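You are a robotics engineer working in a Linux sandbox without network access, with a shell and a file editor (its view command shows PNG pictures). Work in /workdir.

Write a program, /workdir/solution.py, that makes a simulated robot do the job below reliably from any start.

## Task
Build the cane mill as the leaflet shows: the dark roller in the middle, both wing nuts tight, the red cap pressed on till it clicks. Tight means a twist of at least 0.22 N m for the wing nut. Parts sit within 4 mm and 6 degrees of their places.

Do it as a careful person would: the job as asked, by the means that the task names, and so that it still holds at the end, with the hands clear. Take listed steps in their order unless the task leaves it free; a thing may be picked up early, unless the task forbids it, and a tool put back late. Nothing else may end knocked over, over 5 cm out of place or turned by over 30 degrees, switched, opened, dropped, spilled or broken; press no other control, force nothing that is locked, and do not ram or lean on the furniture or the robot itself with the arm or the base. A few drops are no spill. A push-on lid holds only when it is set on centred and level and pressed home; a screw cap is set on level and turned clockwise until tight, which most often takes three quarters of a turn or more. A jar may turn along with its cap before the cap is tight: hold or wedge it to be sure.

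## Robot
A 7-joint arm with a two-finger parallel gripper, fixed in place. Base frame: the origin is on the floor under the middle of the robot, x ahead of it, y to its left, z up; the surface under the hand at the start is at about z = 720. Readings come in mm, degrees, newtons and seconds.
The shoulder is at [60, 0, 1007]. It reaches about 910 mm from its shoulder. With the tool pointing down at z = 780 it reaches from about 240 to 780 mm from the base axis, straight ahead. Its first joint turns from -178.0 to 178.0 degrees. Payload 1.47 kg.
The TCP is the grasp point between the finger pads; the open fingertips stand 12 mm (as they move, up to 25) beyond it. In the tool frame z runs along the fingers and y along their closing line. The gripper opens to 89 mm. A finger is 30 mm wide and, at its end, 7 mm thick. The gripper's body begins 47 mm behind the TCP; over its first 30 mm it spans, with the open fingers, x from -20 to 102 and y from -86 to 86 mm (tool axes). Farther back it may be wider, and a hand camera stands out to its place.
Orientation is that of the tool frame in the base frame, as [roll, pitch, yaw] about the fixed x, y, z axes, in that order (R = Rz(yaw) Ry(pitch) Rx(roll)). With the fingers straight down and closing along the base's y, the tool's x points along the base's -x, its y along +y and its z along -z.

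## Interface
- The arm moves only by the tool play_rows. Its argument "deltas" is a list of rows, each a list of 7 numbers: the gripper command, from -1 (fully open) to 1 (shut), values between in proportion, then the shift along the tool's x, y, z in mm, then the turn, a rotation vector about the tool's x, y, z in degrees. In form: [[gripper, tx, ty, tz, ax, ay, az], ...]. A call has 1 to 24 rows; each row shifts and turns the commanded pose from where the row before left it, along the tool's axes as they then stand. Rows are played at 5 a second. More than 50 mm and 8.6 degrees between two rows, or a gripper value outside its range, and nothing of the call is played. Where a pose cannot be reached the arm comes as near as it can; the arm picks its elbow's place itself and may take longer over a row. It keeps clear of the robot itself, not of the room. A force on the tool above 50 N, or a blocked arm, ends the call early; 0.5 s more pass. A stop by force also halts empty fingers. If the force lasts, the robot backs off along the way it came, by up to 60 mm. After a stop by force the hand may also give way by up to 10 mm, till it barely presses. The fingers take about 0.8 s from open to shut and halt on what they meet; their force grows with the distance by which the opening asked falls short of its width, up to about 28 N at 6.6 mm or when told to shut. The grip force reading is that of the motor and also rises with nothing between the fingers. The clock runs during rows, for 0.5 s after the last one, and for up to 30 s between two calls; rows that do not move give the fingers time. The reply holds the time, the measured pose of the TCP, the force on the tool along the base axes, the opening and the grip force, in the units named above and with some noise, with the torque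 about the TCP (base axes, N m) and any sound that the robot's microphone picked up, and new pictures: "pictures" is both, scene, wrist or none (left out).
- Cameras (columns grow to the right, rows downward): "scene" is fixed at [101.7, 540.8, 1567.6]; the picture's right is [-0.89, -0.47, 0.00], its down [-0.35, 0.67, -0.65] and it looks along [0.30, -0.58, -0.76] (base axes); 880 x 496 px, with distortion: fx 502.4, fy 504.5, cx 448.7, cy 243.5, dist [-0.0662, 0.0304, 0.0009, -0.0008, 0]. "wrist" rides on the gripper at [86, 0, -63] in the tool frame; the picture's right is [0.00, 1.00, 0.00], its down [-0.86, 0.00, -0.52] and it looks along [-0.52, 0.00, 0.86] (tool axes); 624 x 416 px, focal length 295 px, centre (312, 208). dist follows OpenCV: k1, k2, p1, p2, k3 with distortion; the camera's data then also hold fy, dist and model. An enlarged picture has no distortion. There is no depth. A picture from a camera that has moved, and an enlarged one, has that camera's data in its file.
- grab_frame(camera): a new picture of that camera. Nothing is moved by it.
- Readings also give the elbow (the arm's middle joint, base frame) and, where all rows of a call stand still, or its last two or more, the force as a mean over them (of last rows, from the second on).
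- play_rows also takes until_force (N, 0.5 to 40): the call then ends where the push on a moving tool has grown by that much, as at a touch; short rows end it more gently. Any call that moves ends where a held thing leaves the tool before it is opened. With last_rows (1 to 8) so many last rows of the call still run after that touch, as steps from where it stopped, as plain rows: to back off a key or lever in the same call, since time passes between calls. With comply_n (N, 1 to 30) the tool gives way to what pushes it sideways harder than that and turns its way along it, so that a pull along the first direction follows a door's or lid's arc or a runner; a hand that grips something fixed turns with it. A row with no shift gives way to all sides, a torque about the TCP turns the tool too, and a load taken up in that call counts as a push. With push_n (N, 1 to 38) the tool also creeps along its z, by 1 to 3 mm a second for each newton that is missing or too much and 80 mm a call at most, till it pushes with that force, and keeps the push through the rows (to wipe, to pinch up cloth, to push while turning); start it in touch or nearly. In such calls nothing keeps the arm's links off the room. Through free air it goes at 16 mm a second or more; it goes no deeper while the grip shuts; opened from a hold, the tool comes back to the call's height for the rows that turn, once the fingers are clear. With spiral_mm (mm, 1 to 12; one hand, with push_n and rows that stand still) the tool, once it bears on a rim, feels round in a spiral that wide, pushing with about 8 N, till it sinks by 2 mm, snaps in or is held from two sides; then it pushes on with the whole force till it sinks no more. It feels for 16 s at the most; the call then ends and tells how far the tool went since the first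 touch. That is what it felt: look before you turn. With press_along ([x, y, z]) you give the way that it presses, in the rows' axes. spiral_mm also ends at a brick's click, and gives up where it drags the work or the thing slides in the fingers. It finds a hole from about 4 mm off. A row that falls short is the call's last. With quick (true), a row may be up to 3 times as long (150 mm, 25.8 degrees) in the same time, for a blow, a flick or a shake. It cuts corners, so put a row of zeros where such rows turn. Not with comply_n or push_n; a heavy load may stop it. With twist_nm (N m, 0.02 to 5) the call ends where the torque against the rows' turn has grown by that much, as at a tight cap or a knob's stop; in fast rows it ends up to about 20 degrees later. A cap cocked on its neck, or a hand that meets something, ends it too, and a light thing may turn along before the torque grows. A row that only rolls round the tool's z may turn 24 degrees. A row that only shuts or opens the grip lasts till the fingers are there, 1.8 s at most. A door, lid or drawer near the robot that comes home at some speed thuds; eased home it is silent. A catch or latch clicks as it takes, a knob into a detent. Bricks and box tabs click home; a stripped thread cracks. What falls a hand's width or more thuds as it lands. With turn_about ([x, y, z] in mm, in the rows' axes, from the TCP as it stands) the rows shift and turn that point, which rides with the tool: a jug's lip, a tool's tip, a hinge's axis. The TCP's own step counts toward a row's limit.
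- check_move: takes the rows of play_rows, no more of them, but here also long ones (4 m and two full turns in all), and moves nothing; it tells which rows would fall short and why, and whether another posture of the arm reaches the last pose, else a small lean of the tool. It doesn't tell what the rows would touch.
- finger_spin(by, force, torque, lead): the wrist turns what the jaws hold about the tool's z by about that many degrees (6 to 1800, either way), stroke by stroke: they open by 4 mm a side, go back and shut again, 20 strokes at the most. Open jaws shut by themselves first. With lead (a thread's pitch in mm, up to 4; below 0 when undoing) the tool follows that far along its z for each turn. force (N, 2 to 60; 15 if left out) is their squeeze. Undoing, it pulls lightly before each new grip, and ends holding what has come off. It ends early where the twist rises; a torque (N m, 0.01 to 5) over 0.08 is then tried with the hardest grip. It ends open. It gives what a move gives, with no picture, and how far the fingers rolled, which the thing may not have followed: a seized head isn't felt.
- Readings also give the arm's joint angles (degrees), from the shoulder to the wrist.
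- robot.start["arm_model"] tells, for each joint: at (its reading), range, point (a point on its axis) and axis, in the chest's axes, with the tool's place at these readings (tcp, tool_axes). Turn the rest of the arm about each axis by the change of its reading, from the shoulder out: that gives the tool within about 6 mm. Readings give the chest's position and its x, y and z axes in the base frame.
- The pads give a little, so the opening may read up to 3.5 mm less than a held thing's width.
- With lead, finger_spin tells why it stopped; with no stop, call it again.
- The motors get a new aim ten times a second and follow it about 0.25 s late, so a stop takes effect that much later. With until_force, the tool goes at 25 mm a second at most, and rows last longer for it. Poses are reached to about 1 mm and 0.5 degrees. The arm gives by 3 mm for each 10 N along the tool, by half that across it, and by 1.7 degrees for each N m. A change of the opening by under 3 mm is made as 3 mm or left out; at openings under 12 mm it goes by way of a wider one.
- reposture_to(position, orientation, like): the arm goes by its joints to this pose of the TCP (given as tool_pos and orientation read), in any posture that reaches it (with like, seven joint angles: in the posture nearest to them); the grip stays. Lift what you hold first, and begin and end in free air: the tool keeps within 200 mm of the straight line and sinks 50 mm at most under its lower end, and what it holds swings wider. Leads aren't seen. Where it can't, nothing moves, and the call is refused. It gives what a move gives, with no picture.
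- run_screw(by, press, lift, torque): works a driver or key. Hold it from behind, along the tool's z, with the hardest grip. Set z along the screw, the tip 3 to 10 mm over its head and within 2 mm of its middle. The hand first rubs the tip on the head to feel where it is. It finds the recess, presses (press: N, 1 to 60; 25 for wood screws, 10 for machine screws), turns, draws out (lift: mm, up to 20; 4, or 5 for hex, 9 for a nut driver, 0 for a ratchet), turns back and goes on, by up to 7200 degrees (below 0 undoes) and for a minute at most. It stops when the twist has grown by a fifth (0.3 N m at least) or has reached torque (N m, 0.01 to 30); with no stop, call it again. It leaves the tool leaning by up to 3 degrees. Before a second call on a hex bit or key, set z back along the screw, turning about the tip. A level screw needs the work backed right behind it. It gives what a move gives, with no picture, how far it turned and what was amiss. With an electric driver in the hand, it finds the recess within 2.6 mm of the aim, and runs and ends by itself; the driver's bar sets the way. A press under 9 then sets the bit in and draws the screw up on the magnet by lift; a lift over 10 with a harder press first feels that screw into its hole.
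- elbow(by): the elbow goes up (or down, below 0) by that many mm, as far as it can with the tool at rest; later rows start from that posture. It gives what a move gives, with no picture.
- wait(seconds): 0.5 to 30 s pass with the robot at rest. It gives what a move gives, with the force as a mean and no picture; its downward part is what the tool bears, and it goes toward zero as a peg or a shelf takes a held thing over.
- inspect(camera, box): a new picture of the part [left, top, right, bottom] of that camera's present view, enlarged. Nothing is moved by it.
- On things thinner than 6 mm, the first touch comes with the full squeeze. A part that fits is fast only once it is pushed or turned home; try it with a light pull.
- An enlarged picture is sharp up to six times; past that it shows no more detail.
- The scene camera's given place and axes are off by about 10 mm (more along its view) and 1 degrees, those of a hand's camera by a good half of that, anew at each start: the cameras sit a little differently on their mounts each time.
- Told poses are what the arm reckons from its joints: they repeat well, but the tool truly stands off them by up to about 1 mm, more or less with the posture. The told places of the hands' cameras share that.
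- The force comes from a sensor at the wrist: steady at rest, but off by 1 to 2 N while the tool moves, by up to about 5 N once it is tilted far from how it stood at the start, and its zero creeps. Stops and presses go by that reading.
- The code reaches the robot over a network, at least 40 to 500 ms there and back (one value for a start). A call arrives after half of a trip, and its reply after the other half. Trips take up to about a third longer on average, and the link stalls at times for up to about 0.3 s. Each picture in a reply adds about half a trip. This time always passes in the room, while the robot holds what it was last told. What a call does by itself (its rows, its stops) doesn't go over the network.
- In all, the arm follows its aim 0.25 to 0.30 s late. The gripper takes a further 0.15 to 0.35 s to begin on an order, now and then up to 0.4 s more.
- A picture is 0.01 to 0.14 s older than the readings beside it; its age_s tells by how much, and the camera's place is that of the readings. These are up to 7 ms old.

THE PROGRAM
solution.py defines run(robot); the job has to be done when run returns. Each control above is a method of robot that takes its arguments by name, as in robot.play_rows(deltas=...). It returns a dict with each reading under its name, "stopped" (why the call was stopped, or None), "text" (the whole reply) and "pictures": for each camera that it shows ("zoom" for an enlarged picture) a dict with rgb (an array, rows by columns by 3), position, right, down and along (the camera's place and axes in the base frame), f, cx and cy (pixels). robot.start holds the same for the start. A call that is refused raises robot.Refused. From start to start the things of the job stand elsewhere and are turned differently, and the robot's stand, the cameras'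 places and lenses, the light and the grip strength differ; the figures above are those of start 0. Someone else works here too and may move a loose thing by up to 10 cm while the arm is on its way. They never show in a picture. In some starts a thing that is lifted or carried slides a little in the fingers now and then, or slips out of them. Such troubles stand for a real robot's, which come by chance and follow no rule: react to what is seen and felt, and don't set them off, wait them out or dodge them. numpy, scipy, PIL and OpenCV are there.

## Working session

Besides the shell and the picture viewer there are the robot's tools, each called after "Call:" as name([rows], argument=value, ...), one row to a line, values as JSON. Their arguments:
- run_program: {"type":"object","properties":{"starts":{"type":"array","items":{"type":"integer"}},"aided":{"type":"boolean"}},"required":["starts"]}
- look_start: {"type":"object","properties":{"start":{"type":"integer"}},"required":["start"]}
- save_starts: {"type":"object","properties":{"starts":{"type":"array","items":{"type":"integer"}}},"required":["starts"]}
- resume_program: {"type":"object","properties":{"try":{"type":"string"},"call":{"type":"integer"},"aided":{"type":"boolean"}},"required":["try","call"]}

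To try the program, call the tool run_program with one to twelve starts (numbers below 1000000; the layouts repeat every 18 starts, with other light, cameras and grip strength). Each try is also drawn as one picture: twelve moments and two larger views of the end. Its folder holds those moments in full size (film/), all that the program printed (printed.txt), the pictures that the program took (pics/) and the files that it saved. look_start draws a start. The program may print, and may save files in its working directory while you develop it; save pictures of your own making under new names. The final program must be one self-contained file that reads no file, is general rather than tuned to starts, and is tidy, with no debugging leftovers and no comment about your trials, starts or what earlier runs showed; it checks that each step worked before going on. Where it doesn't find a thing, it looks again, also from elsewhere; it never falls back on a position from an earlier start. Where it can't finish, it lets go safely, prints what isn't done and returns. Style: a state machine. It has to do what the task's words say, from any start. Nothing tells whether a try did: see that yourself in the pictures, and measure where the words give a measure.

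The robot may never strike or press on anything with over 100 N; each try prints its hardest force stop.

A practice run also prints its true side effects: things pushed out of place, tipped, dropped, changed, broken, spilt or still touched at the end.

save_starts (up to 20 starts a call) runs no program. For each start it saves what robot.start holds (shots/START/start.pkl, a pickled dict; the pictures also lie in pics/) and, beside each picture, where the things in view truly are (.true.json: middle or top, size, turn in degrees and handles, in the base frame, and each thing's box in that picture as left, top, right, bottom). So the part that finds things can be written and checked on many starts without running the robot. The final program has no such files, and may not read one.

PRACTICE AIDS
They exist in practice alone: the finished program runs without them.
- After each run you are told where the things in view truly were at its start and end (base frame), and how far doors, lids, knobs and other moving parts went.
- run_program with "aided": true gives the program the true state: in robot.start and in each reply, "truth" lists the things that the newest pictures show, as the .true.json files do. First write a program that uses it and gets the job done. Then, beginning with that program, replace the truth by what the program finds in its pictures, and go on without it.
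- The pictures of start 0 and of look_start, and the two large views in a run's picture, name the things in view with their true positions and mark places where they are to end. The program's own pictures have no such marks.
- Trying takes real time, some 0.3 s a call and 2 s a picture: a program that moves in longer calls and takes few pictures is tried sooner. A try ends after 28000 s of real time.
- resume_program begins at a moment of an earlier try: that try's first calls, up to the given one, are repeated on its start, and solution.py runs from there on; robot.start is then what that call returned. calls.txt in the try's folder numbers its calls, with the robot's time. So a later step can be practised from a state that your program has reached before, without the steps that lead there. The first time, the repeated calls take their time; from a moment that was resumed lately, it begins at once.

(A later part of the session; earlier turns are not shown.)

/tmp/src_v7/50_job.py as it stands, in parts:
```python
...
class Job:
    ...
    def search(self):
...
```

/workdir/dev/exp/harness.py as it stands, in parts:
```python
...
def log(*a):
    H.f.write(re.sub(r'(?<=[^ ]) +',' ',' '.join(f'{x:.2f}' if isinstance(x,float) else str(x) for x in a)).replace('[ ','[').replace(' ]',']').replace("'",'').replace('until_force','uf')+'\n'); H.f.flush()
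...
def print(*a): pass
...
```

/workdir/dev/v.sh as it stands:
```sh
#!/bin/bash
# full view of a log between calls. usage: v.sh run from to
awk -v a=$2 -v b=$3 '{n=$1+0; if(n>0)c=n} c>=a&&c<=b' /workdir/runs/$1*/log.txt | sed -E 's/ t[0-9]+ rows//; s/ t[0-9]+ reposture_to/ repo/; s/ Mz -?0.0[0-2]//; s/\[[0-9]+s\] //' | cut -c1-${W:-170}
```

```bash
cd /workdir; cat > dev/presses.py <<'E'
import sys,glob,re
for f in sorted(sum((glob.glob(f'/workdir/runs/{r}*/log.txt') for r in sys.argv[2:]),[])):
    p=False
    for l in open(f):
        m=re.match(r'\d+ \[\d+s\] ([A-Z_]+) (.*)',l)
        if m:
            if p and re.search(sys.argv[1],s) and s.count('|')>=1: print(s)
            p=m[1]=='PRESS'; s=f.split('/')[3][:3]+'/'+f.split('/')[3][9:]+' '+m[2][:18]+':'; z0=None; continue
        if not p or 'at [' not in l: continue
        z=float(re.search(r'at \[(\S+) (\S+) ([^\]]+)\]',l)[3]); F=re.search(r'F \[(\S+) (\S+) ([^\]]+)\]',l)[3]
        if 'uf: 3' in l: z0=z; s+=f' t{z}'
        elif 'push_n' in l or (z0 and 'rows 7r' in l):
            n=re.search(r'push_n: (\d+)',l)
            s+=f' | {n[1] if n else "r"}: {z-z0:.1f} F{F}'+(' STOP' if 'limit' in l else '')+(' CLICK' if re.search('click|snap',l) else '')
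E
python dev/presses.py bush 027 028 029 | cut -c1-150; python dev/presses.py cap 027 028 029 | cut -c1-200
```

```text
027/38 middle lower bush: t809.8 | 15: -4.2 F12.5 | 26: -6.2 F24.4 | 38: -12.2 F34.6
027/38 left lower bush: t808.5 | 15: -6.9 F11.8 | 26: -10.6 F23.4
027/38 right lower bush: t809.8 | 15: -0.4 F13.6 | 26: -6.6 F22.8 | 38: -12.3 F35.1
027/38 middle upper bush: t894.0 | 15: -5.8 F11.9 | 26: -9.3 F23.9
027/38 left upper bush: t896.4 | 15: -4.4 F12.2 | 26: -11.5 F22.7
027/38 right upper bush: t896.6 | 15: -6.3 F12. | 26: -11.9 F23.1
027/45 middle lower bush: t809.8 | 15: -3.8 F13.2 | 26: -8.8 F23.2 | 38: -11.9 F36.
027/45 left lower bush: t807.4 | 15: -6.2 F12.2 | 26: -9.5 F23.8
027/45 right lower bush: t809.7 | 15: -3.3 F12.9 | 26: -6.1 F24. | 38: -11.8 F35.1
027/45 middle upper bush: t897.2 | 15: -2.6 F13.3 | 26: -6.3 F23.7 | 38: -12.2 F35.
027/45 left upper bush: t895.9 | 15: -3.5 F12.4 | 26: -10.8 F22.6
027/45 right upper bush: t896.2 | 15: -5.3 F12.6 | 26: -11.1 F23.
027/47 middle lower bush: t809.7 | 15: -9.5 F11. | 26: -11.8 F23.8
027/47 left lower bush: t810.0 | 15: -4.9 F12.1 | 26: -11.9 F22.5
027/47 right lower bush: t810.0 | 15: -6.4 F11.8 | 26: -11.9 F23.2
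027/47 middle upper bush: t897.2 | 15: -3.8 F12.4 | 26: -6.2 F24. | 38: -12.1 F34.8
027/47 left upper bush: t897.0 | 15: -7.2 F11.4 | 26: -11.8 F23.1
027/47 right upper bush: t896.9 | 15: -4.7 F12.1 | 26: -11.6 F22.6
027/51 left lower bush: t809.1 | 15: -6.3 F12.4 | 26: -11.9 F23.8
027/51 right lower bush: t809.0 | 15: -3.7 F12.8 | 26: -11.4 F22.7
027/51 middle upper bush: t894.9 | 15: -9.3 F11.3
027/51 left upper bush: t895.8 | 15: -3.8 F13.1 | 26: -11.3 F22.6
027/51 right upper bush: t896.0 | 15: -6.0 F12.1 | 26: -11.6 F23.2
027/52 middle lower bush: t810.4 | 15: -4.1 F12.9 | 26: -12.0 F22.6
027/52 left lower bush: t809.8 | 15: -6.1 F12. | 26: -13.6 F23.
027/52 right lower bush: t807.7 | 15: -6.0 F12.1 | 26: -9.4 F23.9
027/52 middle upper bush: t894.7 | 15: -6.2 F12.4 | 26: -9.7 F23.4
027/52 left upper bush: t897.1 | 15: -5.9 F12.2 | 26: -11.8 F22.9
027/52 right upper bush: t896.7 | 15: -3.6 F12.7 | 26: -11.4 F22.8
027/53 middle lower bush: t810.5 | 15: -6.5 F12. | 26: -12.3 F23.1
027/53 left lower bush: t810.5 | 15: -0.6 F13.9 | 26: -6.9 F22.9 | 38: -12.2 F35.3
027/53 right lower bush: t810.5 | 15: -6.4 F12.2 | 26: -12.2 F23.1
027/53 middle upper bush: t897.4 | 15: -3.5 F12.8 | 26: -6.1 F23.7 | 38: -12.2 F35.2
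027/53 right upper bush: t896.8 | 15: -3.9 F12.6 | 26: -8.5 F23.6 | 38: -11.5 F35.5
028/62 middle lower bush: t810.3 | 15: -4.3 F13. | 26: -7.1 F23.8 | 38: -13.7 F35.7
028/62 left lower bush: t809.4 | 15: -4.2 F12.8 | 26: -11.5 F22.8
028/62 right lower bush: t809.6 | 15: -5.7 F12.6 | 26: -12.0 F23.7
028/62 middle upper bush: t896.6 | 15: -3.8 F12.8 | 26: -11.7 F22.5
028/62 left upper bush: t894.2 | 15: -3.6 F13. | 26: -9.2 F20.9 STOP
028/62 right upper bush: t896.7 | 15: -3.4 F13.1 | 26: -6.2 F24. | 38: -11.6 F35.2
028/66 left lower bush: t809.3 | 15: -5.9 F12.1 | 26: -11.4 F22.9
028/66 right lower bush: t809.8 | 15: -4.0 F12.5 | 26: -8.1 F23.4 | 38: -11.9 F35.5
028/66 middle upper bush: t895.9 | 15: -6.7 F12. | 26: -10.9 F23.4
028/66 left upper bush: t896.2 | 15: -3.6 F12.8 | 26: -11.3 F22.7
028/66 right upper bush: t896.3 | 15: -3.7 F12.8 | 26: -9.2 F23.1 | 38: -11.8 F35.9
029/72 middle lower bush: t809.6 | 12: -2.4 F10.4 | 19: -4.5 F17.4 | 25: -7.1 F23.2 | 31: -11.7 F28.6
029/72 left lower bush: t810.0 | 12: -4.1 F9.7 | 19: -7.5 F16.8 | 25: -12.1 F22.5
029/72 middle upper bush: t897.0 | 12: -3.8 F9.6 | 19: -6.5 F17.1 | 25: -12.0 F22.3
029/72 left upper bush: t896.8 | 12: -4.4 F9.6 | 19: -11.9 F15.7
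029/72 right upper bush: t897.0 | 12: -0.2 F10.8 | 19: -5.3 F16.4 | 25: -6.4 F23.6 | 31: -11.9 F28.5
029/73 middle lower bush: t809.3 | 12: -5.3 F9.4 | 19: -11.2 F16.2
029/73 left lower bush: t810.1 | 12: -3.9 F9.8 | 19: -10.1 F16.1 | 25: -11.9 F23.5
029/73 right lower bush: t809.7 | 12: -3.7 F9.8 | 19: -5.5 F17.4 | 25: -11.3 F22.4
029/73 middle upper bush: t895.0 | 12: -2.2 F9.9 | 19: -4.3 F17.4 | 25: -6.7 F23.7 | 31: -9.6 F29.2
029/73 left upper bush: t897.2 | 12: -3.4 F9.9 | 19: -5.9 F17.2 | 25: -11.8 F22.1
029/75 middle lower bush: t810.0 | 12: -2.0 F10.6 | 19: -4.2 F17.5 | 25: -6.2 F23.5 | 31: -11.8 F28.5
029/75 left lower bush: t810.6 | 12: -0.3 F11.1 | 19: -5.2 F16.5 | 25: -7.4 F23.6 | 31: -12.2 F28.5
029/75 right lower bush: t798.5 | r: 24.8 F0.
029/75 middle upper bush: t897.4 | 12: -2.2 F10.3 | 19: -4.2 F17.1 | 25: -6.1 F23.4 | 31: -12.1 F28.4
029/75 left upper bush: t897.2 | 12: -0.3 F10.6 | 19: -4.1 F17.1 | 25: -6.0 F23.4 | 31: -11.7 F28.5
029/75 right upper bush: t895.1 | 12: -2.3 F10.3 | 19: -4.1 F17.6 | 25: -6.3 F23.4 | 31: -9.8 F29.2
029/76 middle lower bush: t809.7 | 12: -4.0 F9.6 | 19: -7.3 F17. | 25: -11.6 F22.6
029/76 left lower bush: t809.9 | 12: -4.1 F9.8 | 19: -9.1 F16. | 25: -11.9 F23.3
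029/76 right lower bush: t810.0 | 12: -2.2 F10.8 | 19: -4.0 F17.6 | 25: -6.6 F23.6 | 31: -12.0 F28.4
029/76 middle upper bush: t897.0 | 12: -4.0 F9.8 | 19: -8.1 F16.8 | 25: -12.0 F22.9
029/76 left upper bush: t896.1 | 12: -3.7 F10. | 19: -7.4 F16.6 | 25: -11.3 F23.1
029/76 right upper bush: t895.2 | 12: -4.4 F9.6 | 19: -10.2 F15.9
029/77 middle lower bush: t809.5 | 12: -5.3 F9.2 | 19: -8.0 F17. | 25: -11.4 F23.1
029/77 left lower bush: t806.7 | 12: -1.6 F10.8 | 19: -8.6 F10.2 STOP
029/77 right lower bush: t810.2 | 12: -0.7 F10.9 | 19: -5.9 F16.3 | 25: -11.9 F22.1
029/77 middle upper bush: t896.6 | 12: -2.5 F10.3 | 19: -4.2 F17.2 | 25: -8.1 F23.2 | 31: -12.1 F29.8
029/77 left upper bush: t896.5 | 12: -1.9 F10.5 | 19: -3.8 F17.2 | 25: -6.2 F23.2 | 31: -11.5 F28.2
029/77 right upper bush: t896.9 | 12: -4.3 F9.7 | 19: -11.8 F15.7
029/78 middle lower bush: t810.2 | 12: -4.1 F9.9 | 19: -6.3 F17.3 | 25: -12.0 F22.2
029/78 left lower bush: t810.3 | 12: -3.9 F9.7 | 19: -6.6 F17.3 | 25: -11.9 F22.6
029/78 right lower bush: t810.5 | 12: -4.1 F9.8 | 19: -12.1 F15.7
029/78 middle upper bush: t897.2 | 12: -4.4 F9.9 | 19: -11.8 F15.3
029/78 left upper bush: t897.1 | 12: -1.8 F10.4 | 19: -3.8 F17.4 | 25: -6.0 F23.5 | 31: -11.7 F28.2
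027/38 red cap: t939.5 | 15: -0.5 F13.4 | 26: -1.6 F24.3 CLICK
027/45 red cap: t939.4 | 15: -0.4 F13.5 | 26: -1.3 F24.4 CLICK
027/47 red cap: t939.8 | 15: -0.5 F13.3 | 26: -1.5 F24.2 CLICK
027/51 red cap: t939.0 | 15: -0.4 F13.9 | 26: -1.5 F24.6 CLICK
027/52 red cap: t939.9 | 15: -0.3 F13.3 | 26: -1.5 F24.4 CLICK
027/53 red cap: t939.9 | 15: -0.3 F13.6 | 26: -1.2 F24.1 CLICK
028/62 red cap: t939.7 | 15: -1.2 F13.6 CLICK
028/66 red cap: t939.3 | 15: -1.2 F13.2 CLICK
029/72 red cap: t939.5 | 12: -0.3 F10.8 | 19: -0.6 F17.8 | 25: -1.5 F23.8 CLICK
029/73 red cap: t939.9 | 12: -0.2 F11.1 | 19: -0.4 F17.9 | 25: -0.9 F24.2 | 31: -1.6 F30. CLICK
029/75 red cap: t940.0 | 12: -0.3 F10.9 | 19: -0.6 F17.9 | 25: -1.3 F24. CLICK
029/76 red cap: t939.3 | 12: -0.3 F11.3 | 19: -1.2 F17.7 CLICK
029/77 red cap: t939.7 | 12: -0.3 F10.8 | 19: -0.5 F17.7 | 25: -1.7 F23.7 CLICK
```

```bash
cd /workdir; sed -n 128,136p runs/029_start77/calls.txt | cut -c1-200; ls runs/029_start77 | head -30; cat dev/exp/e2.py; W=220 dev/v.sh 028_start62 0 99999 | grep -B5 -A2 "passed its limit"
```

```text
128 204.5 s play_rows
129 205.5 s play_rows
130 207.3 s play_rows
131 209.2 s play_rows
132 211.9 s play_rows
133 213.1 s play_rows
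134 215.3 s play_rows
135 217.4 s play_rows
136 217.5 s inspect
calls.txt
film
film.png
log.txt
ov_0066_strainer.jpg
ov_0074_strainer.jpg
ov_0081_strainer.jpg
ov_0088_bush.jpg
ov_0096_bush.jpg
ov_0110_bush.jpg
ov_0117_bush.jpg
ov_0125_bush.jpg
ov_0138_bush.jpg
ov_0145_bush.jpg
ov_0153_bush.jpg
ov_0167_bush.jpg
ov_0174_dark_roller.jpg
ov_0182_dark_roller.jpg
ov_0189_dark_roller.jpg
ov_0196_pale_roller.jpg
ov_0204_pale_roller.jpg
ov_0211_pale_roller.jpg
ov_0218_pale_roller.jpg
ov_0226_pale_roller.jpg
ov_0237_pale_roller.jpg
ov_0245_pale_roller.jpg
ov_0252_pale_roller.jpg
ov_0259_pillar.jpg
ov_0267_pillar.jpg
ov_0275_pillar.jpg
def tighten(self):
    arm, plan, step = self.arm, self.plan, self.step
    goal = plan.drop @ inverse(plan.hold.tool)
    axis = goal[:3, 3]; second=self.step.name.startswith('right')
    def rep(l): log('X',l,'h %.2f'%self.height(goal),'xy',self.held[:2,3]-axis[:2],'q7',arm.joints[6],'F',np.array(arm.reply.get('mean force',arm.force)),'M',np.array(arm.reply['wrist_torque'])*100,'w',arm.opening)
    self.screw(-155 - arm.joints[6], axis)
    goal = pose(axis, yaw=heading(self.held[:3, 0]))
    self.carry_to(shifted(goal, UP * (step.entries[0] + 7)))
    self.lower(goal, step.entries, 4); rep('touch')
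    if not second: arm.move(shifted(arm.aim, -UP * 2.5), rest=3); rep('push')
    for _ in range(4):
        if second: self.screw(77, axis, 0, twist_nm=0.1, push_n=4)
        else: self.screw(77, axis, 1.25, twist_nm=0.1, rest=3)
        rep('start')
    arm.aim=arm.tool
    arm.move(shifted(arm.aim,UP*3),step=1,rest=3); rep('pull')
    arm.move(shifted(arm.aim,-UP*3),step=1,rest=3); rep('back')
    self.refit_grasp(); rep('refit')
    for stroke in range(24):
        arm.set_jaws(54)
        self.screw(-180, axis, pace=20)
        arm.set_jaws(0); rep('shut')
        if stroke % 4 == 0:
            self.refit_grasp(); rep('refit')
        st=self.screw(180, axis, 1.25 if not second else 2.5, pace=12, twist_nm=0.1, rest=3); rep('stroke')
        if st: break
    for _ in range(14):
        self.screw(3, axis, 0, pace=3, rest=3); rep('tight')
        if abs(arm.reply["wrist_torque"][2]) > NUT_TORQUE:
            break
    self.refit_grasp(); rep('end')
    self.let_go()
    plan.thing.pose = pose(axis, yaw=heading(plan.thing.pose[:3, 0]))
    return State.CHECK
Job.tighten=tighten; traced('tighten')
_ls=leaflet_steps
def leaflet_steps(): return [s for s in _ls() if s.kind in (PILLARS,BEAMS,NUTS)]
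414 PRESS left upper bush
  415 2r z-23 -> at [479.6 120.5 901.7] e[-0. -0.2 -0.] F [-0.5 -0.5 0.2] w 38.50 
  416 3r z0 -> at [479.8 120.5 901.9] e[0.2 -0.2 0.2] F [-0.4 -0.5 0.3] w 18.50 
  417 12r z19 {uf: 3} -> at [479.9 120.4 894.2] F [-0.4 -0.4 0.4] w 18.50 @6: touch
  418 12r z0 {push_n: 15, comply_n: 2} -> at [480.7 120.8 890.6] F [-2.8 -1.3 13.] w 18.50 
  419 12r z0 {push_n: 26, comply_n: 2} -> at [479.9 120.3 885.] F [-4.5 -1.8 20.9] w 18.50 stops so far: 1, the hardest at 57 N | @6: the force on the tool passed its limit at 57 N (the readings are from after the stop)
  420 8r z-26 -> at [479.7 120.3 910.1] e[-0.2 -0. -0.6] F [-0.7 -0.3 0.4] w 18.50 stops so far: 1, the hardest at 57 N
420 CHECK left upper bush
```

```bash
cd /workdir; cat > solution.py <<'E'
import numpy as np
def show(l,r):
    print(l,r['clock'],r['tool_pos'],r['orientation'],r['contact_force'],r['wrist_torque'],r['width'],r['stopped'],[x for x in r['text'].split('\n') if 'heard' in x or 'went' in x], [(t['name'],t.get('middle')) for t in r.get('truth',[]) if 'bush' in t['name'] and abs(t['middle'][0]-530)<10] if r.get('truth') else '')
def run(robot):
    g=1-2*18/88.8
    show('start',robot.start)
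    r=robot.play_rows(deltas=[[g,0,0,0,0,0,0]]*10,push_n=19,comply_n=2,pictures='wrist'); show('push',r)
E
grep -h -B1 -A1 "push_n: 12" runs/029*/log.txt | grep push_n | grep -oE "F \[[^]]*\]" | head -70 | tr '\n' ' '
```

```text
F [-2. 0.5 10.4] F [-2.7 0.6 17.4] F [-2.3 0.7 9.7] F [-2.8 0.6 16.8] F [-2.4 0.6 9.6] F [-2.8 0.5 17.1] F [-1.8 0.5 9.6] F [-2.2 0.2 15.7] F [-2.6 0.7 10.8] F [-2.8 0.8 16.4] F [-2.2 0.6 10.8] F [-2.4 0.4 17.8] F [-2.3 0.4 9.4] F [-2.4 0.6 16.2] F [-1.8 0.6 9.8] F [-2.1 0.5 16.1] F [-1.9 0.8 9.8] F [-2.2 1.3 17.4] F [-1.4 0.5 9.9] F [-1.6 0.2 17.4] F [-2.1 0.3 9.9] F [-1.9 0.4 17.2] F [-2.3 0.1 11.1] F [-2.4 0.2 17.9] F [-2.3 0.5 10.6] F [-2.6 0.5 17.5] F [-2.2 0. 11.1] F [-2.2 0.4 16.5] F [-2.5 0.2 10.3] F [-2.5 0.6 17.1] F [-2.5 0.7 10.6] F [-3.4 0.5 17.1] F [-2.7 0.5 10.3] F [-2.9 0.9 17.6] F [-2.8 0.5 10.9] F [-2.5 0.6 17.9] F [-2.8 -0.3 9.6] F [-3.7 -0.2 17.] F [-2.9 -0.1 9.8] F [-3.1 0.2 16.] F [-2.6 -0.3 10.8] F [-2.5 -0. 17.6] F [-1.7 -0.8 9.8] F [-2.1 -0.4 16.8] F [-2.5 -0.8 10.] F [-2.6 -1. 16.6] F [-2.4 -0.2 9.6] F [-2.1 -0.7 15.9] F [-3.1 -0.6 11.3] F [-3. -0.8 17.7] F [-2.3 0.1 9.2] F [-2.8 -0. 17.] F [-2.7 -0.3 10.8] F [-1. -0.5 10.2] F [-3. 0.3 10.9] F [-2.1 0.6 16.3] F [-3. 0.1 10.3] F [-2.9 -0.2 17.2] F [-2.8 -0.3 10.5] F [-2.9 -0.5 17.2] F [-2.5 0.6 9.7] F [-3.2 0.4 15.7] F [-3. 0.2 10.8] F [-3.3 0.4 17.7] F [-2. -0.1 9.9] F [-2.1 -0.7 17.3] F [-1.8 -0.5 9.7] F [-2.4 -0.4 17.3] F [-1.9 0.2 9.8] F [-2. 0.3 15.7] 
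```

Call:
resume_program(try="029_start77", call=132)

```text
start 77: the program ran to its end; ended at 213 s after 1 calls; force stops 1, the hardest at 124 N; side effects: trio bush2 is still touched; picture: runs/030_start77/film.png
truly, at the start (base frame, mm): pale roller middle [657.0, 435.0, 786.0], turned 15.0 degrees; brass bush middle [686.0, 278.0, 731.0], turned 100.0 degrees; brass bush middle [315.0, 106.0, 731.0], turned -146.0 degrees; brass bush middle [334.0, -47.0, 731.0], turned -148.0 degrees; black pillar middle [302.0, -384.0, 757.0], turned 137.0 degrees; brass bush middle [406.0, 309.0, 731.0], turned 52.0 degrees; brass bush middle [319.0, 241.0, 731.0], turned 127.0 degrees; brass bush middle [341.0, 340.0, 731.0], turned -163.0 degrees; dark king roller middle [654.0, -45.0, 798.0], turned 148.0 degrees; red head beam middle [513.0, -420.0, 726.0], turned -178.0 degrees; yellow gear middle [415.0, -287.0, 731.0], turned 105.0 degrees; yellow gear middle [568.0, -323.0, 731.0], turned 92.0 degrees; black pillar middle [677.0, -243.0, 757.0], turned 118.0 degrees; yellow gear middle [507.0, -230.0, 731.0], turned 4.0 degrees; mill crank middle [315.0, -287.0, 751.0], turned 90.0 degrees; juice strainer middle [410.0, -90.0, 744.0], turned -106.0 degrees
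truly, at the end (base frame, mm): pale roller middle [657.0, 435.0, 786.0], turned 15.0 degrees; brass bush middle [686.0, 278.0, 731.0], turned 100.0 degrees; brass bush middle [315.0, 106.0, 731.0], turned -146.0 degrees; brass bush middle [531.0, 21.0, 761.0], turned -85.0 degrees; black pillar middle [302.0, -384.0, 757.0], turned 137.0 degrees; brass bush middle [406.0, 309.0, 731.0], turned 52.0 degrees; brass bush middle [531.0, -30.0, 761.0], turned 97.0 degrees; brass bush middle [341.0, 340.0, 731.0], turned -163.0 degrees; dark king roller middle [654.0, -45.0, 798.0], turned 148.0 degrees; red head beam middle [513.0, -420.0, 726.0], turned -178.0 degrees; yellow gear middle [415.0, -287.0, 731.0], turned 105.0 degrees; yellow gear middle [568.0, -323.0, 731.0], turned 92.0 degrees; yellow gear middle [507.0, -230.0, 731.0], turned 4.0 degrees; mill crank middle [315.0, -287.0, 751.0], turned 90.0 degrees; juice strainer middle [481.0, -31.0, 765.0], turned 90.0 degrees; pale roller middle [586.0, 266.0, 793.0], turned -93.0 degrees
start 211.9 [530.8, 20.6, 805.1] [180.0, -0.4, 45.0] [-2.3, -0.1, 12.4] [0.07, 0.11, 0.0] 18.0 None [] 
push 213.1 [529.5, 20.1, 797.9] [-179.8, -0.1, 45.0] [-2.0, -0.1, 3.7] [0.04, 0.04, 0.0] 17.7 stopped in row 4: the force on the tool passed its limit at 124 N (the readings are from after the stop); the commanded pose is now the measured one []
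```

```bash
cd /workdir; cat > solution.py <<'E'
import numpy as np
def show(l,r):
    print(l,r['clock'],r['tool_pos'],r['orientation'][:2],r['contact_force'],r['wrist_torque'],r['width'],(r['stopped'] or '')[:70],[x for x in r['text'].split('\n') if 'heard' in x or 'went' in x])
def run(robot):
    g=1-2*18/88.8
    show('start',robot.start)
    for i in range(20):
        r=robot.play_rows(deltas=[[g,0,0,1,0,0,0],[g,0,0,0,0,0,0]]); show(i,r)
        if r['stopped'] or r['contact_force'][2]>30: break
E
```

```text
(no output)
```

Call:
resume_program(try="029_start77", call=132)

```text
start 77: the program ran to its end; ended at 230 s after 16 calls; force stops 0; side effects: trio bush2 is still touched; picture: runs/031_start77/film.png
truly, at the start (base frame, mm): pale roller middle [657.0, 435.0, 786.0], turned 15.0 degrees; brass bush middle [686.0, 278.0, 731.0], turned 100.0 degrees; brass bush middle [315.0, 106.0, 731.0], turned -146.0 degrees; brass bush middle [334.0, -47.0, 731.0], turned -148.0 degrees; black pillar middle [302.0, -384.0, 757.0], turned 137.0 degrees; brass bush middle [406.0, 309.0, 731.0], turned 52.0 degrees; brass bush middle [319.0, 241.0, 731.0], turned 127.0 degrees; brass bush middle [341.0, 340.0, 731.0], turned -163.0 degrees; dark king roller middle [654.0, -45.0, 798.0], turned 148.0 degrees; red head beam middle [513.0, -420.0, 726.0], turned -178.0 degrees; yellow gear middle [415.0, -287.0, 731.0], turned 105.0 degrees; yellow gear middle [568.0, -323.0, 731.0], turned 92.0 degrees; black pillar middle [677.0, -243.0, 757.0], turned 118.0 degrees; yellow gear middle [507.0, -230.0, 731.0], turned 4.0 degrees; mill crank middle [315.0, -287.0, 751.0], turned 90.0 degrees; juice strainer middle [410.0, -90.0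, 744.0], turned -106.0 degrees
truly, at the end (base frame, mm): pale roller middle [657.0, 435.0, 786.0], turned 15.0 degrees; brass bush middle [686.0, 278.0, 731.0], turned 100.0 degrees; brass bush middle [315.0, 106.0, 731.0], turned -146.0 degrees; brass bush middle [531.0, 21.0, 761.0], turned -86.0 degrees; black pillar middle [302.0, -384.0, 757.0], turned 137.0 degrees; brass bush middle [406.0, 309.0, 731.0], turned 52.0 degrees; brass bush middle [531.0, -30.0, 761.0], turned 97.0 degrees; brass bush middle [341.0, 340.0, 731.0], turned -163.0 degrees; dark king roller middle [654.0, -45.0, 798.0], turned 148.0 degrees; red head beam middle [513.0, -420.0, 726.0], turned -178.0 degrees; yellow gear middle [415.0, -287.0, 731.0], turned 105.0 degrees; yellow gear middle [568.0, -323.0, 731.0], turned 92.0 degrees; yellow gear middle [507.0, -230.0, 731.0], turned 4.0 degrees; mill crank middle [315.0, -287.0, 751.0], turned 90.0 degrees; juice strainer middle [481.0, -31.0, 765.0], turned 90.0 degrees; pale roller middle [586.0, 266.0, 793.0], turned -93.0 degrees
start 211.9 [530.8, 20.6, 805.1] [180.0, -0.4] [-2.3, -0.1, 12.4] [0.07, 0.11, 0.0] 18.0  []
0 212.9 [530.8, 20.6, 805.1] [180.0, -0.4] [-2.3, -0.1, 12.3] [0.06, 0.12, -0.01] 18.0  []
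1 213.9 [529.2, 19.8, 798.0] [180.0, -0.2] [0.3, -1.7, 3.7] [0.03, 0.0, 0.01] 17.7  []
2 215.0 [529.2, 19.8, 798.0] [180.0, -0.2] [-1.8, -1.5, 6.9] [0.01, 0.06, 0.01] 17.7  []
3 216.0 [529.3, 19.8, 798.0] [180.0, -0.2] [-2.8, -1.6, 9.1] [0.02, 0.1, 0.02] 17.7  []
4 217.1 [529.3, 19.8, 798.0] [180.0, -0.2] [-2.8, -1.7, 9.0] [0.04, 0.09, 0.01] 17.7  []
5 218.1 [529.4, 19.8, 797.9] [180.0, -0.2] [-3.8, -1.8, 11.1] [0.03, 0.13, 0.01] 17.7  []
6 219.1 [529.4, 19.7, 797.9] [-179.9, -0.2] [-4.9, -1.9, 13.1] [0.05, 0.16, 0.02] 18.0  []
7 220.2 [529.5, 19.7, 797.9] [-179.9, -0.2] [-5.9, -2.0, 15.2] [0.06, 0.19, 0.03] 18.0  []
8 221.2 [529.5, 19.6, 797.9] [-179.9, -0.2] [-7.0, -2.1, 17.4] [0.07, 0.22, 0.01] 18.3  []
9 222.2 [529.6, 19.6, 797.9] [-179.8, -0.2] [-7.8, -2.1, 19.4] [0.09, 0.28, 0.02] 18.3  []
10 223.3 [529.6, 19.5, 797.9] [-179.8, -0.2] [-8.8, -2.1, 21.5] [0.08, 0.31, 0.02] 18.3  []
11 224.3 [529.6, 19.5, 797.9] [-179.8, -0.2] [-9.0, -3.2, 23.2] [0.08, 0.33, 0.05] 18.3  []
12 225.4 [529.7, 19.4, 797.8] [-179.7, -0.2] [-10.5, -2.4, 25.5] [0.12, 0.39, 0.02] 18.9  []
13 226.4 [529.7, 19.4, 797.8] [-179.7, -0.2] [-10.9, -3.5, 27.3] [0.12, 0.41, 0.05] 18.9  []
14 227.4 [529.7, 19.4, 797.8] [-179.7, -0.2] [-11.6, -3.8, 29.4] [0.14, 0.45, 0.07] 18.9  []
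15 229.7 [531.3, 18.2, 798.0] [179.9, -0.3] [-10.5, -4.8, 31.8] [-0.08, 0.52, 0.05] 13.2  []
```

```bash
cd /workdir; cat dev/src/20_shapes.py | sed -n 1,100p
```

```text
# --------------------------------------------------------------------------------------
# The kit, the hand and what else stands on the table
# --------------------------------------------------------------------------------------

TABLE = 720.0
SOCKET_PITCH, STUD_Y, SLOT_X = 51.0, 106.0, -49.5
FLOOR, BOSS = 25.7, 44.2        # the levels of the base's tray and of the bosses in it
RACK_HOLES = (-78.0, 0.0, 78.0)
SIDES = (1, -1)


def base_shape():
    """x points away from the spout, y along the row of sockets."""
    solids = [box(-62, 62, -150, 150, 0, 12.5, "plate"), box(-52, 52, -130, 130, 12.5, FLOOR, "red"),
              box(47, 52, -130, 130, FLOOR, 40.7, "red"), box(-87, -52, -22, 22, 22.7, FLOOR, "red")]
    solids += [disc(18, FLOOR, BOSS, "red", bore=11, y=k * SOCKET_PITCH) for k in (-1, 0, 1)]
    for s in SIDES:
        solids += [box(-52, 47, s * 125, s * 130, FLOOR, 40.7, "red"),
                   box(-52, -47, s * 28, s * 125, FLOOR, 40.7, "red"),
                   box(-87, -57.9, s * 18, s * 22, FLOOR, 34.7, "red"),
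                   box(SLOT_X - 8.4, SLOT_X + 8.4, s * 22.8, s * 28, FLOOR, 46.7, "red"),
                   box(SLOT_X - 8.4, SLOT_X - 2.6, s * 18, s * 22.8, FLOOR, 46.7, "red"),
                   box(SLOT_X + 2.6, SLOT_X + 8.4, s * 18, s * 22.8, FLOOR, 46.7, "red"),
                   disc(14, FLOOR, BOSS, "red", y=s * STUD_Y), disc(4, BOSS, 142.7, "steel", y=s * STUD_Y)]
    return Shape(solids)


def roller_shape(paint, square_top, pin_top=None):
    solids = [disc(24, 22, 82, paint), disc(7, 0, 22, "steel"), disc(7, 82, 107, "steel"),
              Solid(square(9.6), 107, square_top, "steel")]
    return Shape(solids + ([disc(3.4, square_top, pin_top, "steel")] if pin_top else []), 1.5)


def beam_shape():
    return Shape([disc(21, 0, 12, "red", bore=11, x=k * SOCKET_PITCH) for k in (-1, 0, 1)]
                 + [disc(15, 0, 12, "red", bore=4.5, x=s * STUD_Y) for s in SIDES]
                 + [box(s * a, s * b, -13.7, 13.7, 0, 12, "red")
                    for s in SIDES for a, b in ((15, 36), (66, 100))])


def gear_shape():
    tooth = [(18.9, -3.5), (25, -2.7), (28.7, -1.2), (28.7, 1.2), (25, 2.7), (18.9, 3.5)]
    return Shape([Solid(circle(19.9), 0, 11.6, "yellow", square(10.2)),
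                  Solid(circle(13.4), 11.6, 22, "yellow", square(10.2))]
                 + [Solid(tooth, 0, 11.6, "yellow", frame=pose(yaw=30 * k)) for k in range(12)], 1.5)


def nut_shape():
    wing = [(7, 2.6), (16.6, 7.8), (21.6, 17), (21, 22), (18.7, 24.3), (12.4, 24.2), (7, 12.4)]
    return Shape([disc(9.3, 0, 12.8, "steel", bore=4.2)]
                 + [Solid(wing, -2.5, 2.5, "steel", frame=pose(yaw=a) @ pose(R=turn(X * 90)))
                    for a in (0, 180)], 1.0)


BASE, BEAM, GEAR, NUT = base_shape(), beam_shape(), gear_shape(), nut_shape()
KING, PALE = roller_shape("dark", 145, 156), roller_shape("wood", 132)
SHAFTS = {roller: Shape(roller.solids[2:], 0.7) for roller in (KING, PALE)}
BUSH = Shape([disc(15.9, 14.4, 23, "brass", bore=7.9), disc(10.2, 0, 14.4, "brass", bore=7.3)], 1.2)
PILLAR = Shape([disc(12.4, 0, 75, "black", bore=5.0)], 1.5)
CAP = Shape([disc(10.3, 0, 10, "red", bore=3.4), disc(10.3, 10, 12.5, "red")], 1.0)
STRAINER = Shape([box(-22.5, 22.5, -1.95, 1.95, 0, 38, "steel")], 1.0)
CRANK = Shape([Solid(square(24), 0, 16, "black", square(10.2)), box(12, 82, -8.6, 8.6, 7, 15, "black"),
               disc(11, 0, 16, "black", x=88), disc(10.8, 16, 60, "wood", x=88)], 1.5)
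HOLDER = Shape([Solid(rect(-32, 32, -18, 18), 0, 16.3, "wood", rect(-24, 24, -3, 3))])
RACK = Shape([Solid(rect(-35, 35, y - 39 + 2 * (y < 0), y + 39 - 2 * (y > 0)), 0, 28, "wood",
                    circle(7.2, 0, y)) for y in RACK_HOLES], 3.0)
LEAFLET = Shape([Solid(rect(0, 302, -208, 208), -3, 0, "paper", frame=pose((0, 0, 8), turn(Y * -60)))], 6.0)
ROBOT_COLUMN = Shape([disc(70, 500, 1090, "paper", x=60)], 10.0)

NOMINAL_HAND_EYE = pose((86.0, 0.0, -63.7), turn((0, -31.14, 0)) @ turn((0, 0, 90)))


def fingertip(opening):
    """How far the fingertips stand beyond the TCP."""
    return float(np.sqrt(55.0 ** 2 - (opening / 2 - 9.0) ** 2) - 29.9)


@functools.lru_cache(maxsize=64)
def finger_shape(opening, grown=0.0):
    """Both fingers, in the tool's frame."""
    tip, inner = fingertip(opening), opening / 2
    return Shape([solid for s in SIDES for solid in (
        box(-15 - grown, 15 + grown, s * (inner - grown), s * (inner + 7 + grown),
            tip - 40, tip + grown, "black"),
        box(-9 - grown, 9 + grown, s * (inner + 4), s * (inner + 14 + grown),
            tip - 45, tip - 6, "black"),
        box(-15 - grown, 15 + grown, s * (inner + 2), s * (inner + 36), tip - 70, tip - 38, "black"))])


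@functools.lru_cache(maxsize=64)
def hand_shape(opening):
    """The hand behind the fingers: knuckles, palm, body and camera."""
    inner = opening / 2
    knuckles = [box(-8, 8, s * (inner + 2), s * max(inner + 42, 56), -100, fingertip(opening) - 60, "black")
                for s in SIDES]
    return Shape(knuckles + [box(*limits, "black") for limits in (
        (-20, 20, -50, 50, -80, -47), (-38, 38, -50, 50, -160, -80), (-52, -27, -17, 17, -120, -80),
        (72, 106, -16, 16, -85, -50), (30, 85, -8, 8, -115, -70))], 4.0)
```

```bash
cd /workdir; cat > solution.py <<'E'
import numpy as np
def show(l,r):
    print(l,r['tool_pos'],r['orientation'][2],r['contact_force'],r['wrist_torque'][2],r['width'],(r['stopped'] or '')[:70],[x for x in r['text'].split('\n') if 'heard' in x])
def run(robot):
    g=1-2*38.7/88.8
    show('start',robot.start)
    r=robot.play_rows(deltas=[[g,0,0,-9.3,0,0,0],[g,0,0,0,0,0,0],[1,0,0,0,0,0,0],[1,0,0,0,0,0,0],[1,0,0,0,0,0,0]]); show('grip',r)
    r=robot.play_rows(deltas=[[1,0,0,0,0,0,0]]*8,push_n=5); show('push',r)
    for i in range(16):
        r=robot.play_rows(deltas=[[1,0,0,0,0,0,1]]*3,push_n=5); show(i,r)
        if r['stopped']: break
E
```

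```text
(no output)
```

Call:
resume_program(try="029_start77", call=128)

```text
start 77: the program ran to its end; ended at 229 s after 18 calls; force stops 0; side effects: trio bush2 is still touched; picture: runs/032_start77/film.png
truly, at the start (base frame, mm): pale roller middle [657.0, 435.0, 786.0], turned 15.0 degrees; brass bush middle [686.0, 278.0, 731.0], turned 100.0 degrees; brass bush middle [315.0, 106.0, 731.0], turned -146.0 degrees; brass bush middle [334.0, -47.0, 731.0], turned -148.0 degrees; black pillar middle [302.0, -384.0, 757.0], turned 137.0 degrees; brass bush middle [406.0, 309.0, 731.0], turned 52.0 degrees; brass bush middle [319.0, 241.0, 731.0], turned 127.0 degrees; brass bush middle [341.0, 340.0, 731.0], turned -163.0 degrees; dark king roller middle [654.0, -45.0, 798.0], turned 148.0 degrees; red head beam middle [513.0, -420.0, 726.0], turned -178.0 degrees; yellow gear middle [415.0, -287.0, 731.0], turned 105.0 degrees; yellow gear middle [568.0, -323.0, 731.0], turned 92.0 degrees; black pillar middle [677.0, -243.0, 757.0], turned 118.0 degrees; yellow gear middle [507.0, -230.0, 731.0], turned 4.0 degrees; mill crank middle [315.0, -287.0, 751.0], turned 90.0 degrees; juice strainer middle [410.0, -90.0, 744.0], turned -106.0 degrees
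truly, at the end (base frame, mm): pale roller middle [657.0, 435.0, 786.0], turned 15.0 degrees; brass bush middle [686.0, 278.0, 731.0], turned 100.0 degrees; brass bush middle [315.0, 106.0, 731.0], turned -146.0 degrees; brass bush middle [530.0, 21.0, 762.0], turned -110.0 degrees; black pillar middle [302.0, -384.0, 757.0], turned 137.0 degrees; brass bush middle [406.0, 309.0, 731.0], turned 52.0 degrees; brass bush middle [531.0, -30.0, 761.0], turned 97.0 degrees; brass bush middle [341.0, 340.0, 731.0], turned -163.0 degrees; dark king roller middle [654.0, -45.0, 798.0], turned 148.0 degrees; red head beam middle [513.0, -420.0, 726.0], turned -178.0 degrees; yellow gear middle [415.0, -287.0, 731.0], turned 105.0 degrees; black pillar middle [677.0, -243.0, 757.0], turned 118.0 degrees; yellow gear middle [507.0, -230.0, 731.0], turned 4.0 degrees; mill crank middle [315.0, -287.0, 751.0], turned 90.0 degrees; juice strainer middle [481.0, -31.0, 765.0], turned 90.0 degrees; pale roller middle [586.0, 266.0, 793.0], turned -93.0 degrees
start [530.8, 21.0, 791.0] 45.0 [0.0, -0.3, 0.3] 0.0 38.7  []
grip [530.8, 20.9, 799.9] 45.0 [0.1, -0.3, 0.4] -0.01 32.1  []
push [530.8, 21.0, 799.9] 45.0 [-1.9, -0.5, 4.4] -0.02 32.1  []
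0 [530.9, 21.1, 795.8] 42.1 [-0.2, -0.3, 0.2] 0.0 32.1  []
1 [530.7, 20.8, 791.5] 38.8 [-0.9, -0.6, 3.4] 0.01 32.1  []
2 [531.1, 21.2, 791.5] 36.2 [-3.2, -0.6, 6.8] 0.02 32.1  []
3 [531.2, 21.3, 791.4] 33.4 [-1.1, -0.1, 5.5] 0.16 31.5  []
4 [530.8, 20.7, 791.2] 30.1 [-3.3, -1.9, 5.5] 0.28 31.2  []
5 [530.5, 20.1, 791.3] 27.3 [-2.2, -2.5, 4.7] 0.16 31.2  []
6 [529.5, 19.5, 790.9] 24.1 [-4.1, -3.9, 4.3] 0.11 29.7  []
7 [530.6, 20.0, 790.7] 20.9 [-0.9, -3.3, 2.7] -0.04 29.7  []
8 [530.6, 20.5, 790.7] 17.9 [-4.1, -1.8, 5.8] -0.02 29.7  []
9 [530.4, 21.3, 790.7] 15.3 [-2.5, -1.2, 4.8] 0.23 29.7  []
10 [530.0, 21.6, 790.7] 12.4 [-2.6, -1.4, 5.1] 0.23 29.7  []
11 [530.0, 21.2, 790.7] 9.9 [-3.6, -0.7, 4.9] 0.15 29.7  []
12 [528.7, 21.0, 790.7] 7.8 [-10.0, -2.7, 8.2] 0.9 29.7  []
13 [527.6, 20.6, 790.8] 5.9 [-10.4, -5.3, 4.5] 1.7 29.7  []
14 [525.9, 20.5, 790.9] 3.8 [-15.3, -4.6, 7.1] 1.99 29.7  []
15 [523.7, 20.7, 790.9] 1.6 [-19.8, -5.3, 8.1] 2.31 29.7  []
```

```bash
cd /workdir; W=200 dev/v.sh 029_start75 90 108; sed -n 96,104p runs/029_start75/calls.txt
```

```text
  90 1r z0 -> at [472.8 401. 840.9] e[-0.2 0.3 0.1] F [-0.1 0.2 -0.1] w 47.60 
  91 13r z90 {uf: 8} -> at [472.9 401.1 751.1] e[-0.2 0.4 0.3] F [-0.1 0.2 -0.1] w 47.60 
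  92 3r z0 -> at [472.8 401. 751.1] e[-0.3 0.3 0.3] F [-0.1 0.1 0.1] w 29.20 
  93 9r z-225 -> part [-59.1 481.1 225.2] yaw -132.2 tilt 0.1 e[-0.6 0.7 0.1] F [-0.2 0.2 -0.9] w 29.20 
93 SEAT middle lower bush
  94 repo -> part [-0.4 -0.3 225.3] yaw 164.9 tilt 0.3 F [0. 0.1 -0.8] w 29.20 
  95 8r z160 -> part [-0.3 0.7 64.3] yaw 165.1 tilt 0.1 e[-0.2 0.6 -0.2] F [0.3 0.1 -1.] w 29.20 
  96 fit bush s 0.88 d(tool) [0.3 -0.4 -1.1] rot [-0.1 -0.6 0.2]
  97 1r z14 -> part [-0.7 0. 51.5] yaw 164.8 tilt 0.2 e[-0.7 -0.1 -0.3] F [-0.1 0.2 -0.6] w 29.20 
  98 7r z11 {uf: 6} -> part [-0.1 0.2 42.7] yaw 164.8 tilt 0.2 F [-0.1 0.3 -0.2] Mz -0.03 w 29.20 @5: touch
  99 3r z0 -> at [531.3 -79.8 792.9] e[-0.1 0.1 0.2] F [-0. 0.2 -0.1] w 38.90 
99 PRESS middle lower bush
  100 2r z-24 -> at [530.7 -79. 816.9] e[-0.2 0.8 0.1] F [0.1 0. -0.3] w 38.90 
  101 3r z0 -> at [530.8 -79.2 817.] e[-0.1 0.6 0.2] F [-0. 0. -0.3] w 17.70 
  102 13r z21 {uf: 3} -> at [531.1 -79. 810.] F [-0.2 -0.1 0.] w 17.70 @6: touch
  103 10r z0 {push_n: 12, comply_n: 2} -> at [530.6 -79.3 808.] F [-2.3 0.5 10.6] w 17.70 
  104 10r z0 {push_n: 19, comply_n: 2} -> at [531.2 -79. 805.8] F [-2.6 0.5 17.5] w 17.90 
  105 10r z0 {push_n: 25, comply_n: 2} -> at [531.3 -79. 803.8] F [-2.1 0.7 23.5] w 17.90 
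  106 10r z0 {push_n: 31, comply_n: 2} -> at [531.2 -78.9 798.2] F [-2.1 0.6 28.5] Mz -0.03 w 18.40 
  107 11r z-43 -> at [523.5 -78.3 822.4] e[-7.8 0.6 -19.1] F [-0.1 0.1 -0.1] w 17.70 
107 CHECK middle lower bush
  108 7r z-147 -> at [524.3 -78.2 969.8] e[0.8 0.1 0.5] F [-0.1 0.5 -0.2] w 17.70 
96 154.6 s inspect
97 155.9 s play_rows
98 157.7 s play_rows
99 159.4 s play_rows
100 160.8 s play_rows
101 162.6 s play_rows
102 164.4 s play_rows
103 167.2 s play_rows
104 169.9 s play_rows
```

```bash
cd /workdir; cat > solution.py <<'E'
import numpy as np
def show(l,r):
    print(l,r['tool_pos'],r['orientation'][2],r['contact_force'],r['wrist_torque'][2],r['width'],(r['stopped'] or '')[:70],[x for x in r['text'].split('\n') if 'heard' in x])
def run(robot):
    g=1-2*38.7/88.8
    r=robot.play_rows(deltas=[[g,0,0,-9.8,0,0,0],[g,0,0,0,0,0,0],[1,0,0,0,0,0,0],[1,0,0,0,0,0,0],[1,0,0,0,0,0,0]]); show('grip',r)
    r=robot.play_rows(deltas=[[1,0,0,0,0,0,0]]*8,push_n=5); show('push',r); z=r['tool_pos'][2]
    for i in range(22):
        r=robot.play_rows(deltas=[[1,0,0,0,0,0,1]]*2,push_n=5); show(i,r)
        if r['stopped'] or r['tool_pos'][2]<z-11.3: break
E
```

```text
(no output)
```

Call:
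resume_program(try="029_start75", call=99)

```text
start 75: the program ran to its end; ended at 169 s after 6 calls; force stops 0; side effects: trio bush2 is still touched; picture: runs/033_start75/film.png
truly, at the start (base frame, mm): pale roller middle [293.0, 340.0, 786.0], turned 21.0 degrees; brass bush middle [459.0, 323.0, 731.0], turned 87.0 degrees; brass bush middle [651.0, -9.0, 731.0], turned 167.0 degrees; brass bush middle [473.0, 400.0, 731.0], turned 71.0 degrees; black pillar middle [657.0, -461.0, 757.0], turned -123.0 degrees; brass bush middle [658.0, 249.0, 731.0], turned -31.0 degrees; brass bush middle [386.0, 46.0, 731.0], turned -56.0 degrees; brass bush middle [343.0, 144.0, 731.0], turned 67.0 degrees; dark king roller middle [442.0, 138.0, 798.0], turned 144.0 degrees; red head beam middle [387.0, -360.0, 726.0], turned -81.0 degrees; yellow gear middle [545.0, -301.0, 731.0], turned 146.0 degrees; yellow gear middle [654.0, -262.0, 731.0], turned 5.0 degrees; black pillar middle [290.0, -268.0, 757.0], turned -165.0 degrees; yellow gear middle [361.0, -192.0, 731.0], turned 88.0 degrees; mill crank middle [283.0, -135.0, 751.0], turned 105.0 degrees; juice strainer middle [362.0, -97.0, 744.0], turned -77.0 degrees
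truly, at the end (base frame, mm): pale roller middle [293.0, 340.0, 786.0], turned 21.0 degrees; brass bush middle [459.0, 323.0, 731.0], turned 87.0 degrees; brass bush middle [651.0, -9.0, 731.0], turned 167.0 degrees; brass bush middle [531.0, -79.0, 762.0], turned 0.0 degrees; black pillar middle [657.0, -461.0, 757.0], turned -123.0 degrees; brass bush middle [658.0, 249.0, 731.0], turned -31.0 degrees; brass bush middle [386.0, 46.0, 731.0], turned -56.0 degrees; brass bush middle [343.0, 144.0, 731.0], turned 67.0 degrees; dark king roller middle [442.0, 138.0, 798.0], turned 144.0 degrees; red head beam middle [387.0, -360.0, 726.0], turned -81.0 degrees; yellow gear middle [545.0, -301.0, 731.0], turned 146.0 degrees; black pillar middle [290.0, -268.0, 757.0], turned -165.0 degrees; yellow gear middle [361.0, -192.0, 731.0], turned 88.0 degrees; mill crank middle [283.0, -135.0, 751.0], turned 105.0 degrees; juice strainer middle [481.0, -80.0, 765.0], turned -90.0 degrees; pale roller middle [345.0, 252.0, 786.0], turned -163.0 degrees
grip [531.1, -79.7, 802.7] -15.1 [-0.4, 0.2, -0.1] -0.01 29.7  []
push [531.1, -79.7, 802.7] -15.1 [-3.5, 0.7, 6.1] -0.01 29.7  []
0 [531.1, -79.7, 800.5] -16.9 [-0.4, -0.1, 0.1] 0.03 29.7  []
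1 [530.9, -79.7, 796.9] -19.0 [0.2, -0.1, 0.2] 0.0 29.7  []
2 [530.6, -79.3, 793.3] -20.8 [-0.2, 0.0, 0.0] 0.0 29.7  []
3 [531.6, -79.3, 791.1] -23.1 [-1.8, 0.0, 4.5] 0.01 29.7  []
```

```bash
cd /workdir; cat > solution.py <<'E'
import numpy as np
def show(l,r):
    print(l,r['tool_pos'],r['orientation'][2],r['contact_force'],r['wrist_torque'][2],r['width'],(r['stopped'] or '')[:70],[x for x in r['text'].split('\n') if 'heard' in x])
def run(robot):
    g=1-2*18/88.8
    z=robot.start['tool_pos'][2]
    for i in range(14):
        s=1 if (i+2)%8<4 else -1
        r=robot.play_rows(deltas=[[g,0,0,0,0,0,s]]*3,push_n=5); show(i,r)
        if r['stopped'] or r['tool_pos'][2]<z-11.3: break
E
```

```text
(no output)
```

Call:
resume_program(try="029_start75", call=102)

```text
start 75: the program ran to its end; ended at 184 s after 14 calls; force stops 0; side effects: trio bush2 is still touched; picture: runs/034_start75/film.png
truly, at the start (base frame, mm): pale roller middle [293.0, 340.0, 786.0], turned 21.0 degrees; brass bush middle [459.0, 323.0, 731.0], turned 87.0 degrees; brass bush middle [651.0, -9.0, 731.0], turned 167.0 degrees; brass bush middle [473.0, 400.0, 731.0], turned 71.0 degrees; black pillar middle [657.0, -461.0, 757.0], turned -123.0 degrees; brass bush middle [658.0, 249.0, 731.0], turned -31.0 degrees; brass bush middle [386.0, 46.0, 731.0], turned -56.0 degrees; brass bush middle [343.0, 144.0, 731.0], turned 67.0 degrees; dark king roller middle [442.0, 138.0, 798.0], turned 144.0 degrees; red head beam middle [387.0, -360.0, 726.0], turned -81.0 degrees; yellow gear middle [545.0, -301.0, 731.0], turned 146.0 degrees; yellow gear middle [654.0, -262.0, 731.0], turned 5.0 degrees; black pillar middle [290.0, -268.0, 757.0], turned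 -165.0 degrees; yellow gear middle [361.0, -192.0, 731.0], turned 88.0 degrees; mill crank middle [283.0, -135.0, 751.0], turned 105.0 degrees; juice strainer middle [362.0, -97.0, 744.0], turned -77.0 degrees
truly, at the end (base frame, mm): pale roller middle [293.0, 340.0, 786.0], turned 21.0 degrees; brass bush middle [459.0, 323.0, 731.0], turned 87.0 degrees; brass bush middle [651.0, -9.0, 731.0], turned 167.0 degrees; brass bush middle [531.0, -80.0, 769.0], turned 7.0 degrees; black pillar middle [657.0, -461.0, 757.0], turned -123.0 degrees; brass bush middle [658.0, 249.0, 731.0], turned -31.0 degrees; brass bush middle [386.0, 46.0, 731.0], turned -56.0 degrees; brass bush middle [343.0, 144.0, 731.0], turned 67.0 degrees; dark king roller middle [442.0, 138.0, 798.0], turned 144.0 degrees; red head beam middle [387.0, -360.0, 726.0], turned -81.0 degrees; yellow gear middle [545.0, -301.0, 731.0], turned 146.0 degrees; black pillar middle [290.0, -268.0, 757.0], turned -165.0 degrees; yellow gear middle [361.0, -192.0, 731.0], turned 88.0 degrees; mill crank middle [283.0, -135.0, 751.0], turned 105.0 degrees; juice strainer middle [481.0, -80.0, 765.0], turned -90.0 degrees; pale roller middle [345.0, 252.0, 786.0], turned -163.0 degrees
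0 [531.6, -79.6, 809.8] -17.8 [-1.1, 1.1, 4.9] 0.01 17.7  []
1 [531.2, -78.6, 807.0] -21.0 [-0.3, 1.2, 2.3] 0.0 17.7  []
2 [531.2, -79.1, 806.8] -18.1 [0.2, 1.2, 5.4] -0.03 17.9  []
3 [531.8, -79.0, 806.7] -14.9 [0.1, 1.3, 5.8] -0.02 17.9  []
4 [532.2, -79.1, 806.7] -11.8 [0.7, 1.3, 4.0] -0.02 17.9  []
5 [532.3, -79.1, 806.6] -9.0 [1.2, 1.6, 3.8] -0.02 17.9  []
6 [531.8, -79.1, 806.5] -11.7 [0.0, 1.4, 5.8] 0.04 17.7  []
7 [531.7, -79.2, 806.5] -14.5 [0.8, 0.5, 5.1] 0.02 17.7  []
8 [531.3, -79.6, 806.4] -17.8 [0.3, 0.8, 4.1] 0.03 17.7  []
9 [531.5, -79.7, 806.4] -21.0 [-0.8, 0.8, 4.7] 0.04 17.7  []
10 [531.3, -79.7, 806.3] -18.3 [0.4, 0.6, 5.7] -0.04 17.7  []
11 [531.3, -79.7, 806.2] -15.1 [0.8, -0.3, 3.7] 0.01 17.7  []
12 [531.3, -79.4, 806.1] -12.2 [1.3, 0.1, 4.0] -0.02 17.7  []
13 [531.4, -79.6, 806.1] -9.1 [-0.9, 0.8, 5.2] -0.05 17.7  []
```

```bash
cd /workdir; cat > solution.py <<'E'
import numpy as np
def run(robot):
    z0=robot.start['tool_pos'][2]; out=[]
    r=robot.play_rows(deltas=[[1,0,0,-4,0,0,0]]+[[1,0,0,0,0,0,-8]]*6)
    for i in range(33):
        z=r['tool_pos'][2]
        r=robot.play_rows(deltas=[[1,0,0,(z-z0+3)/6,0,0,0]]*6+[[1,0,0,0,0,0,0]]*2,until_force=4)
        out.append(f"{r['orientation'][2]:.0f}:{r['tool_pos'][2]-z0:.1f}"+('*' if r['stopped'] else ''))
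        r=robot.play_rows(deltas=[[1,0,0,-(z0+4-r['tool_pos'][2]),0,0,0],[1,0,0,0,0,0,0],[1,0,0,0,0,0,3]])
    print(' '.join(out),r['width'])
E
```

```text
(no output)
```

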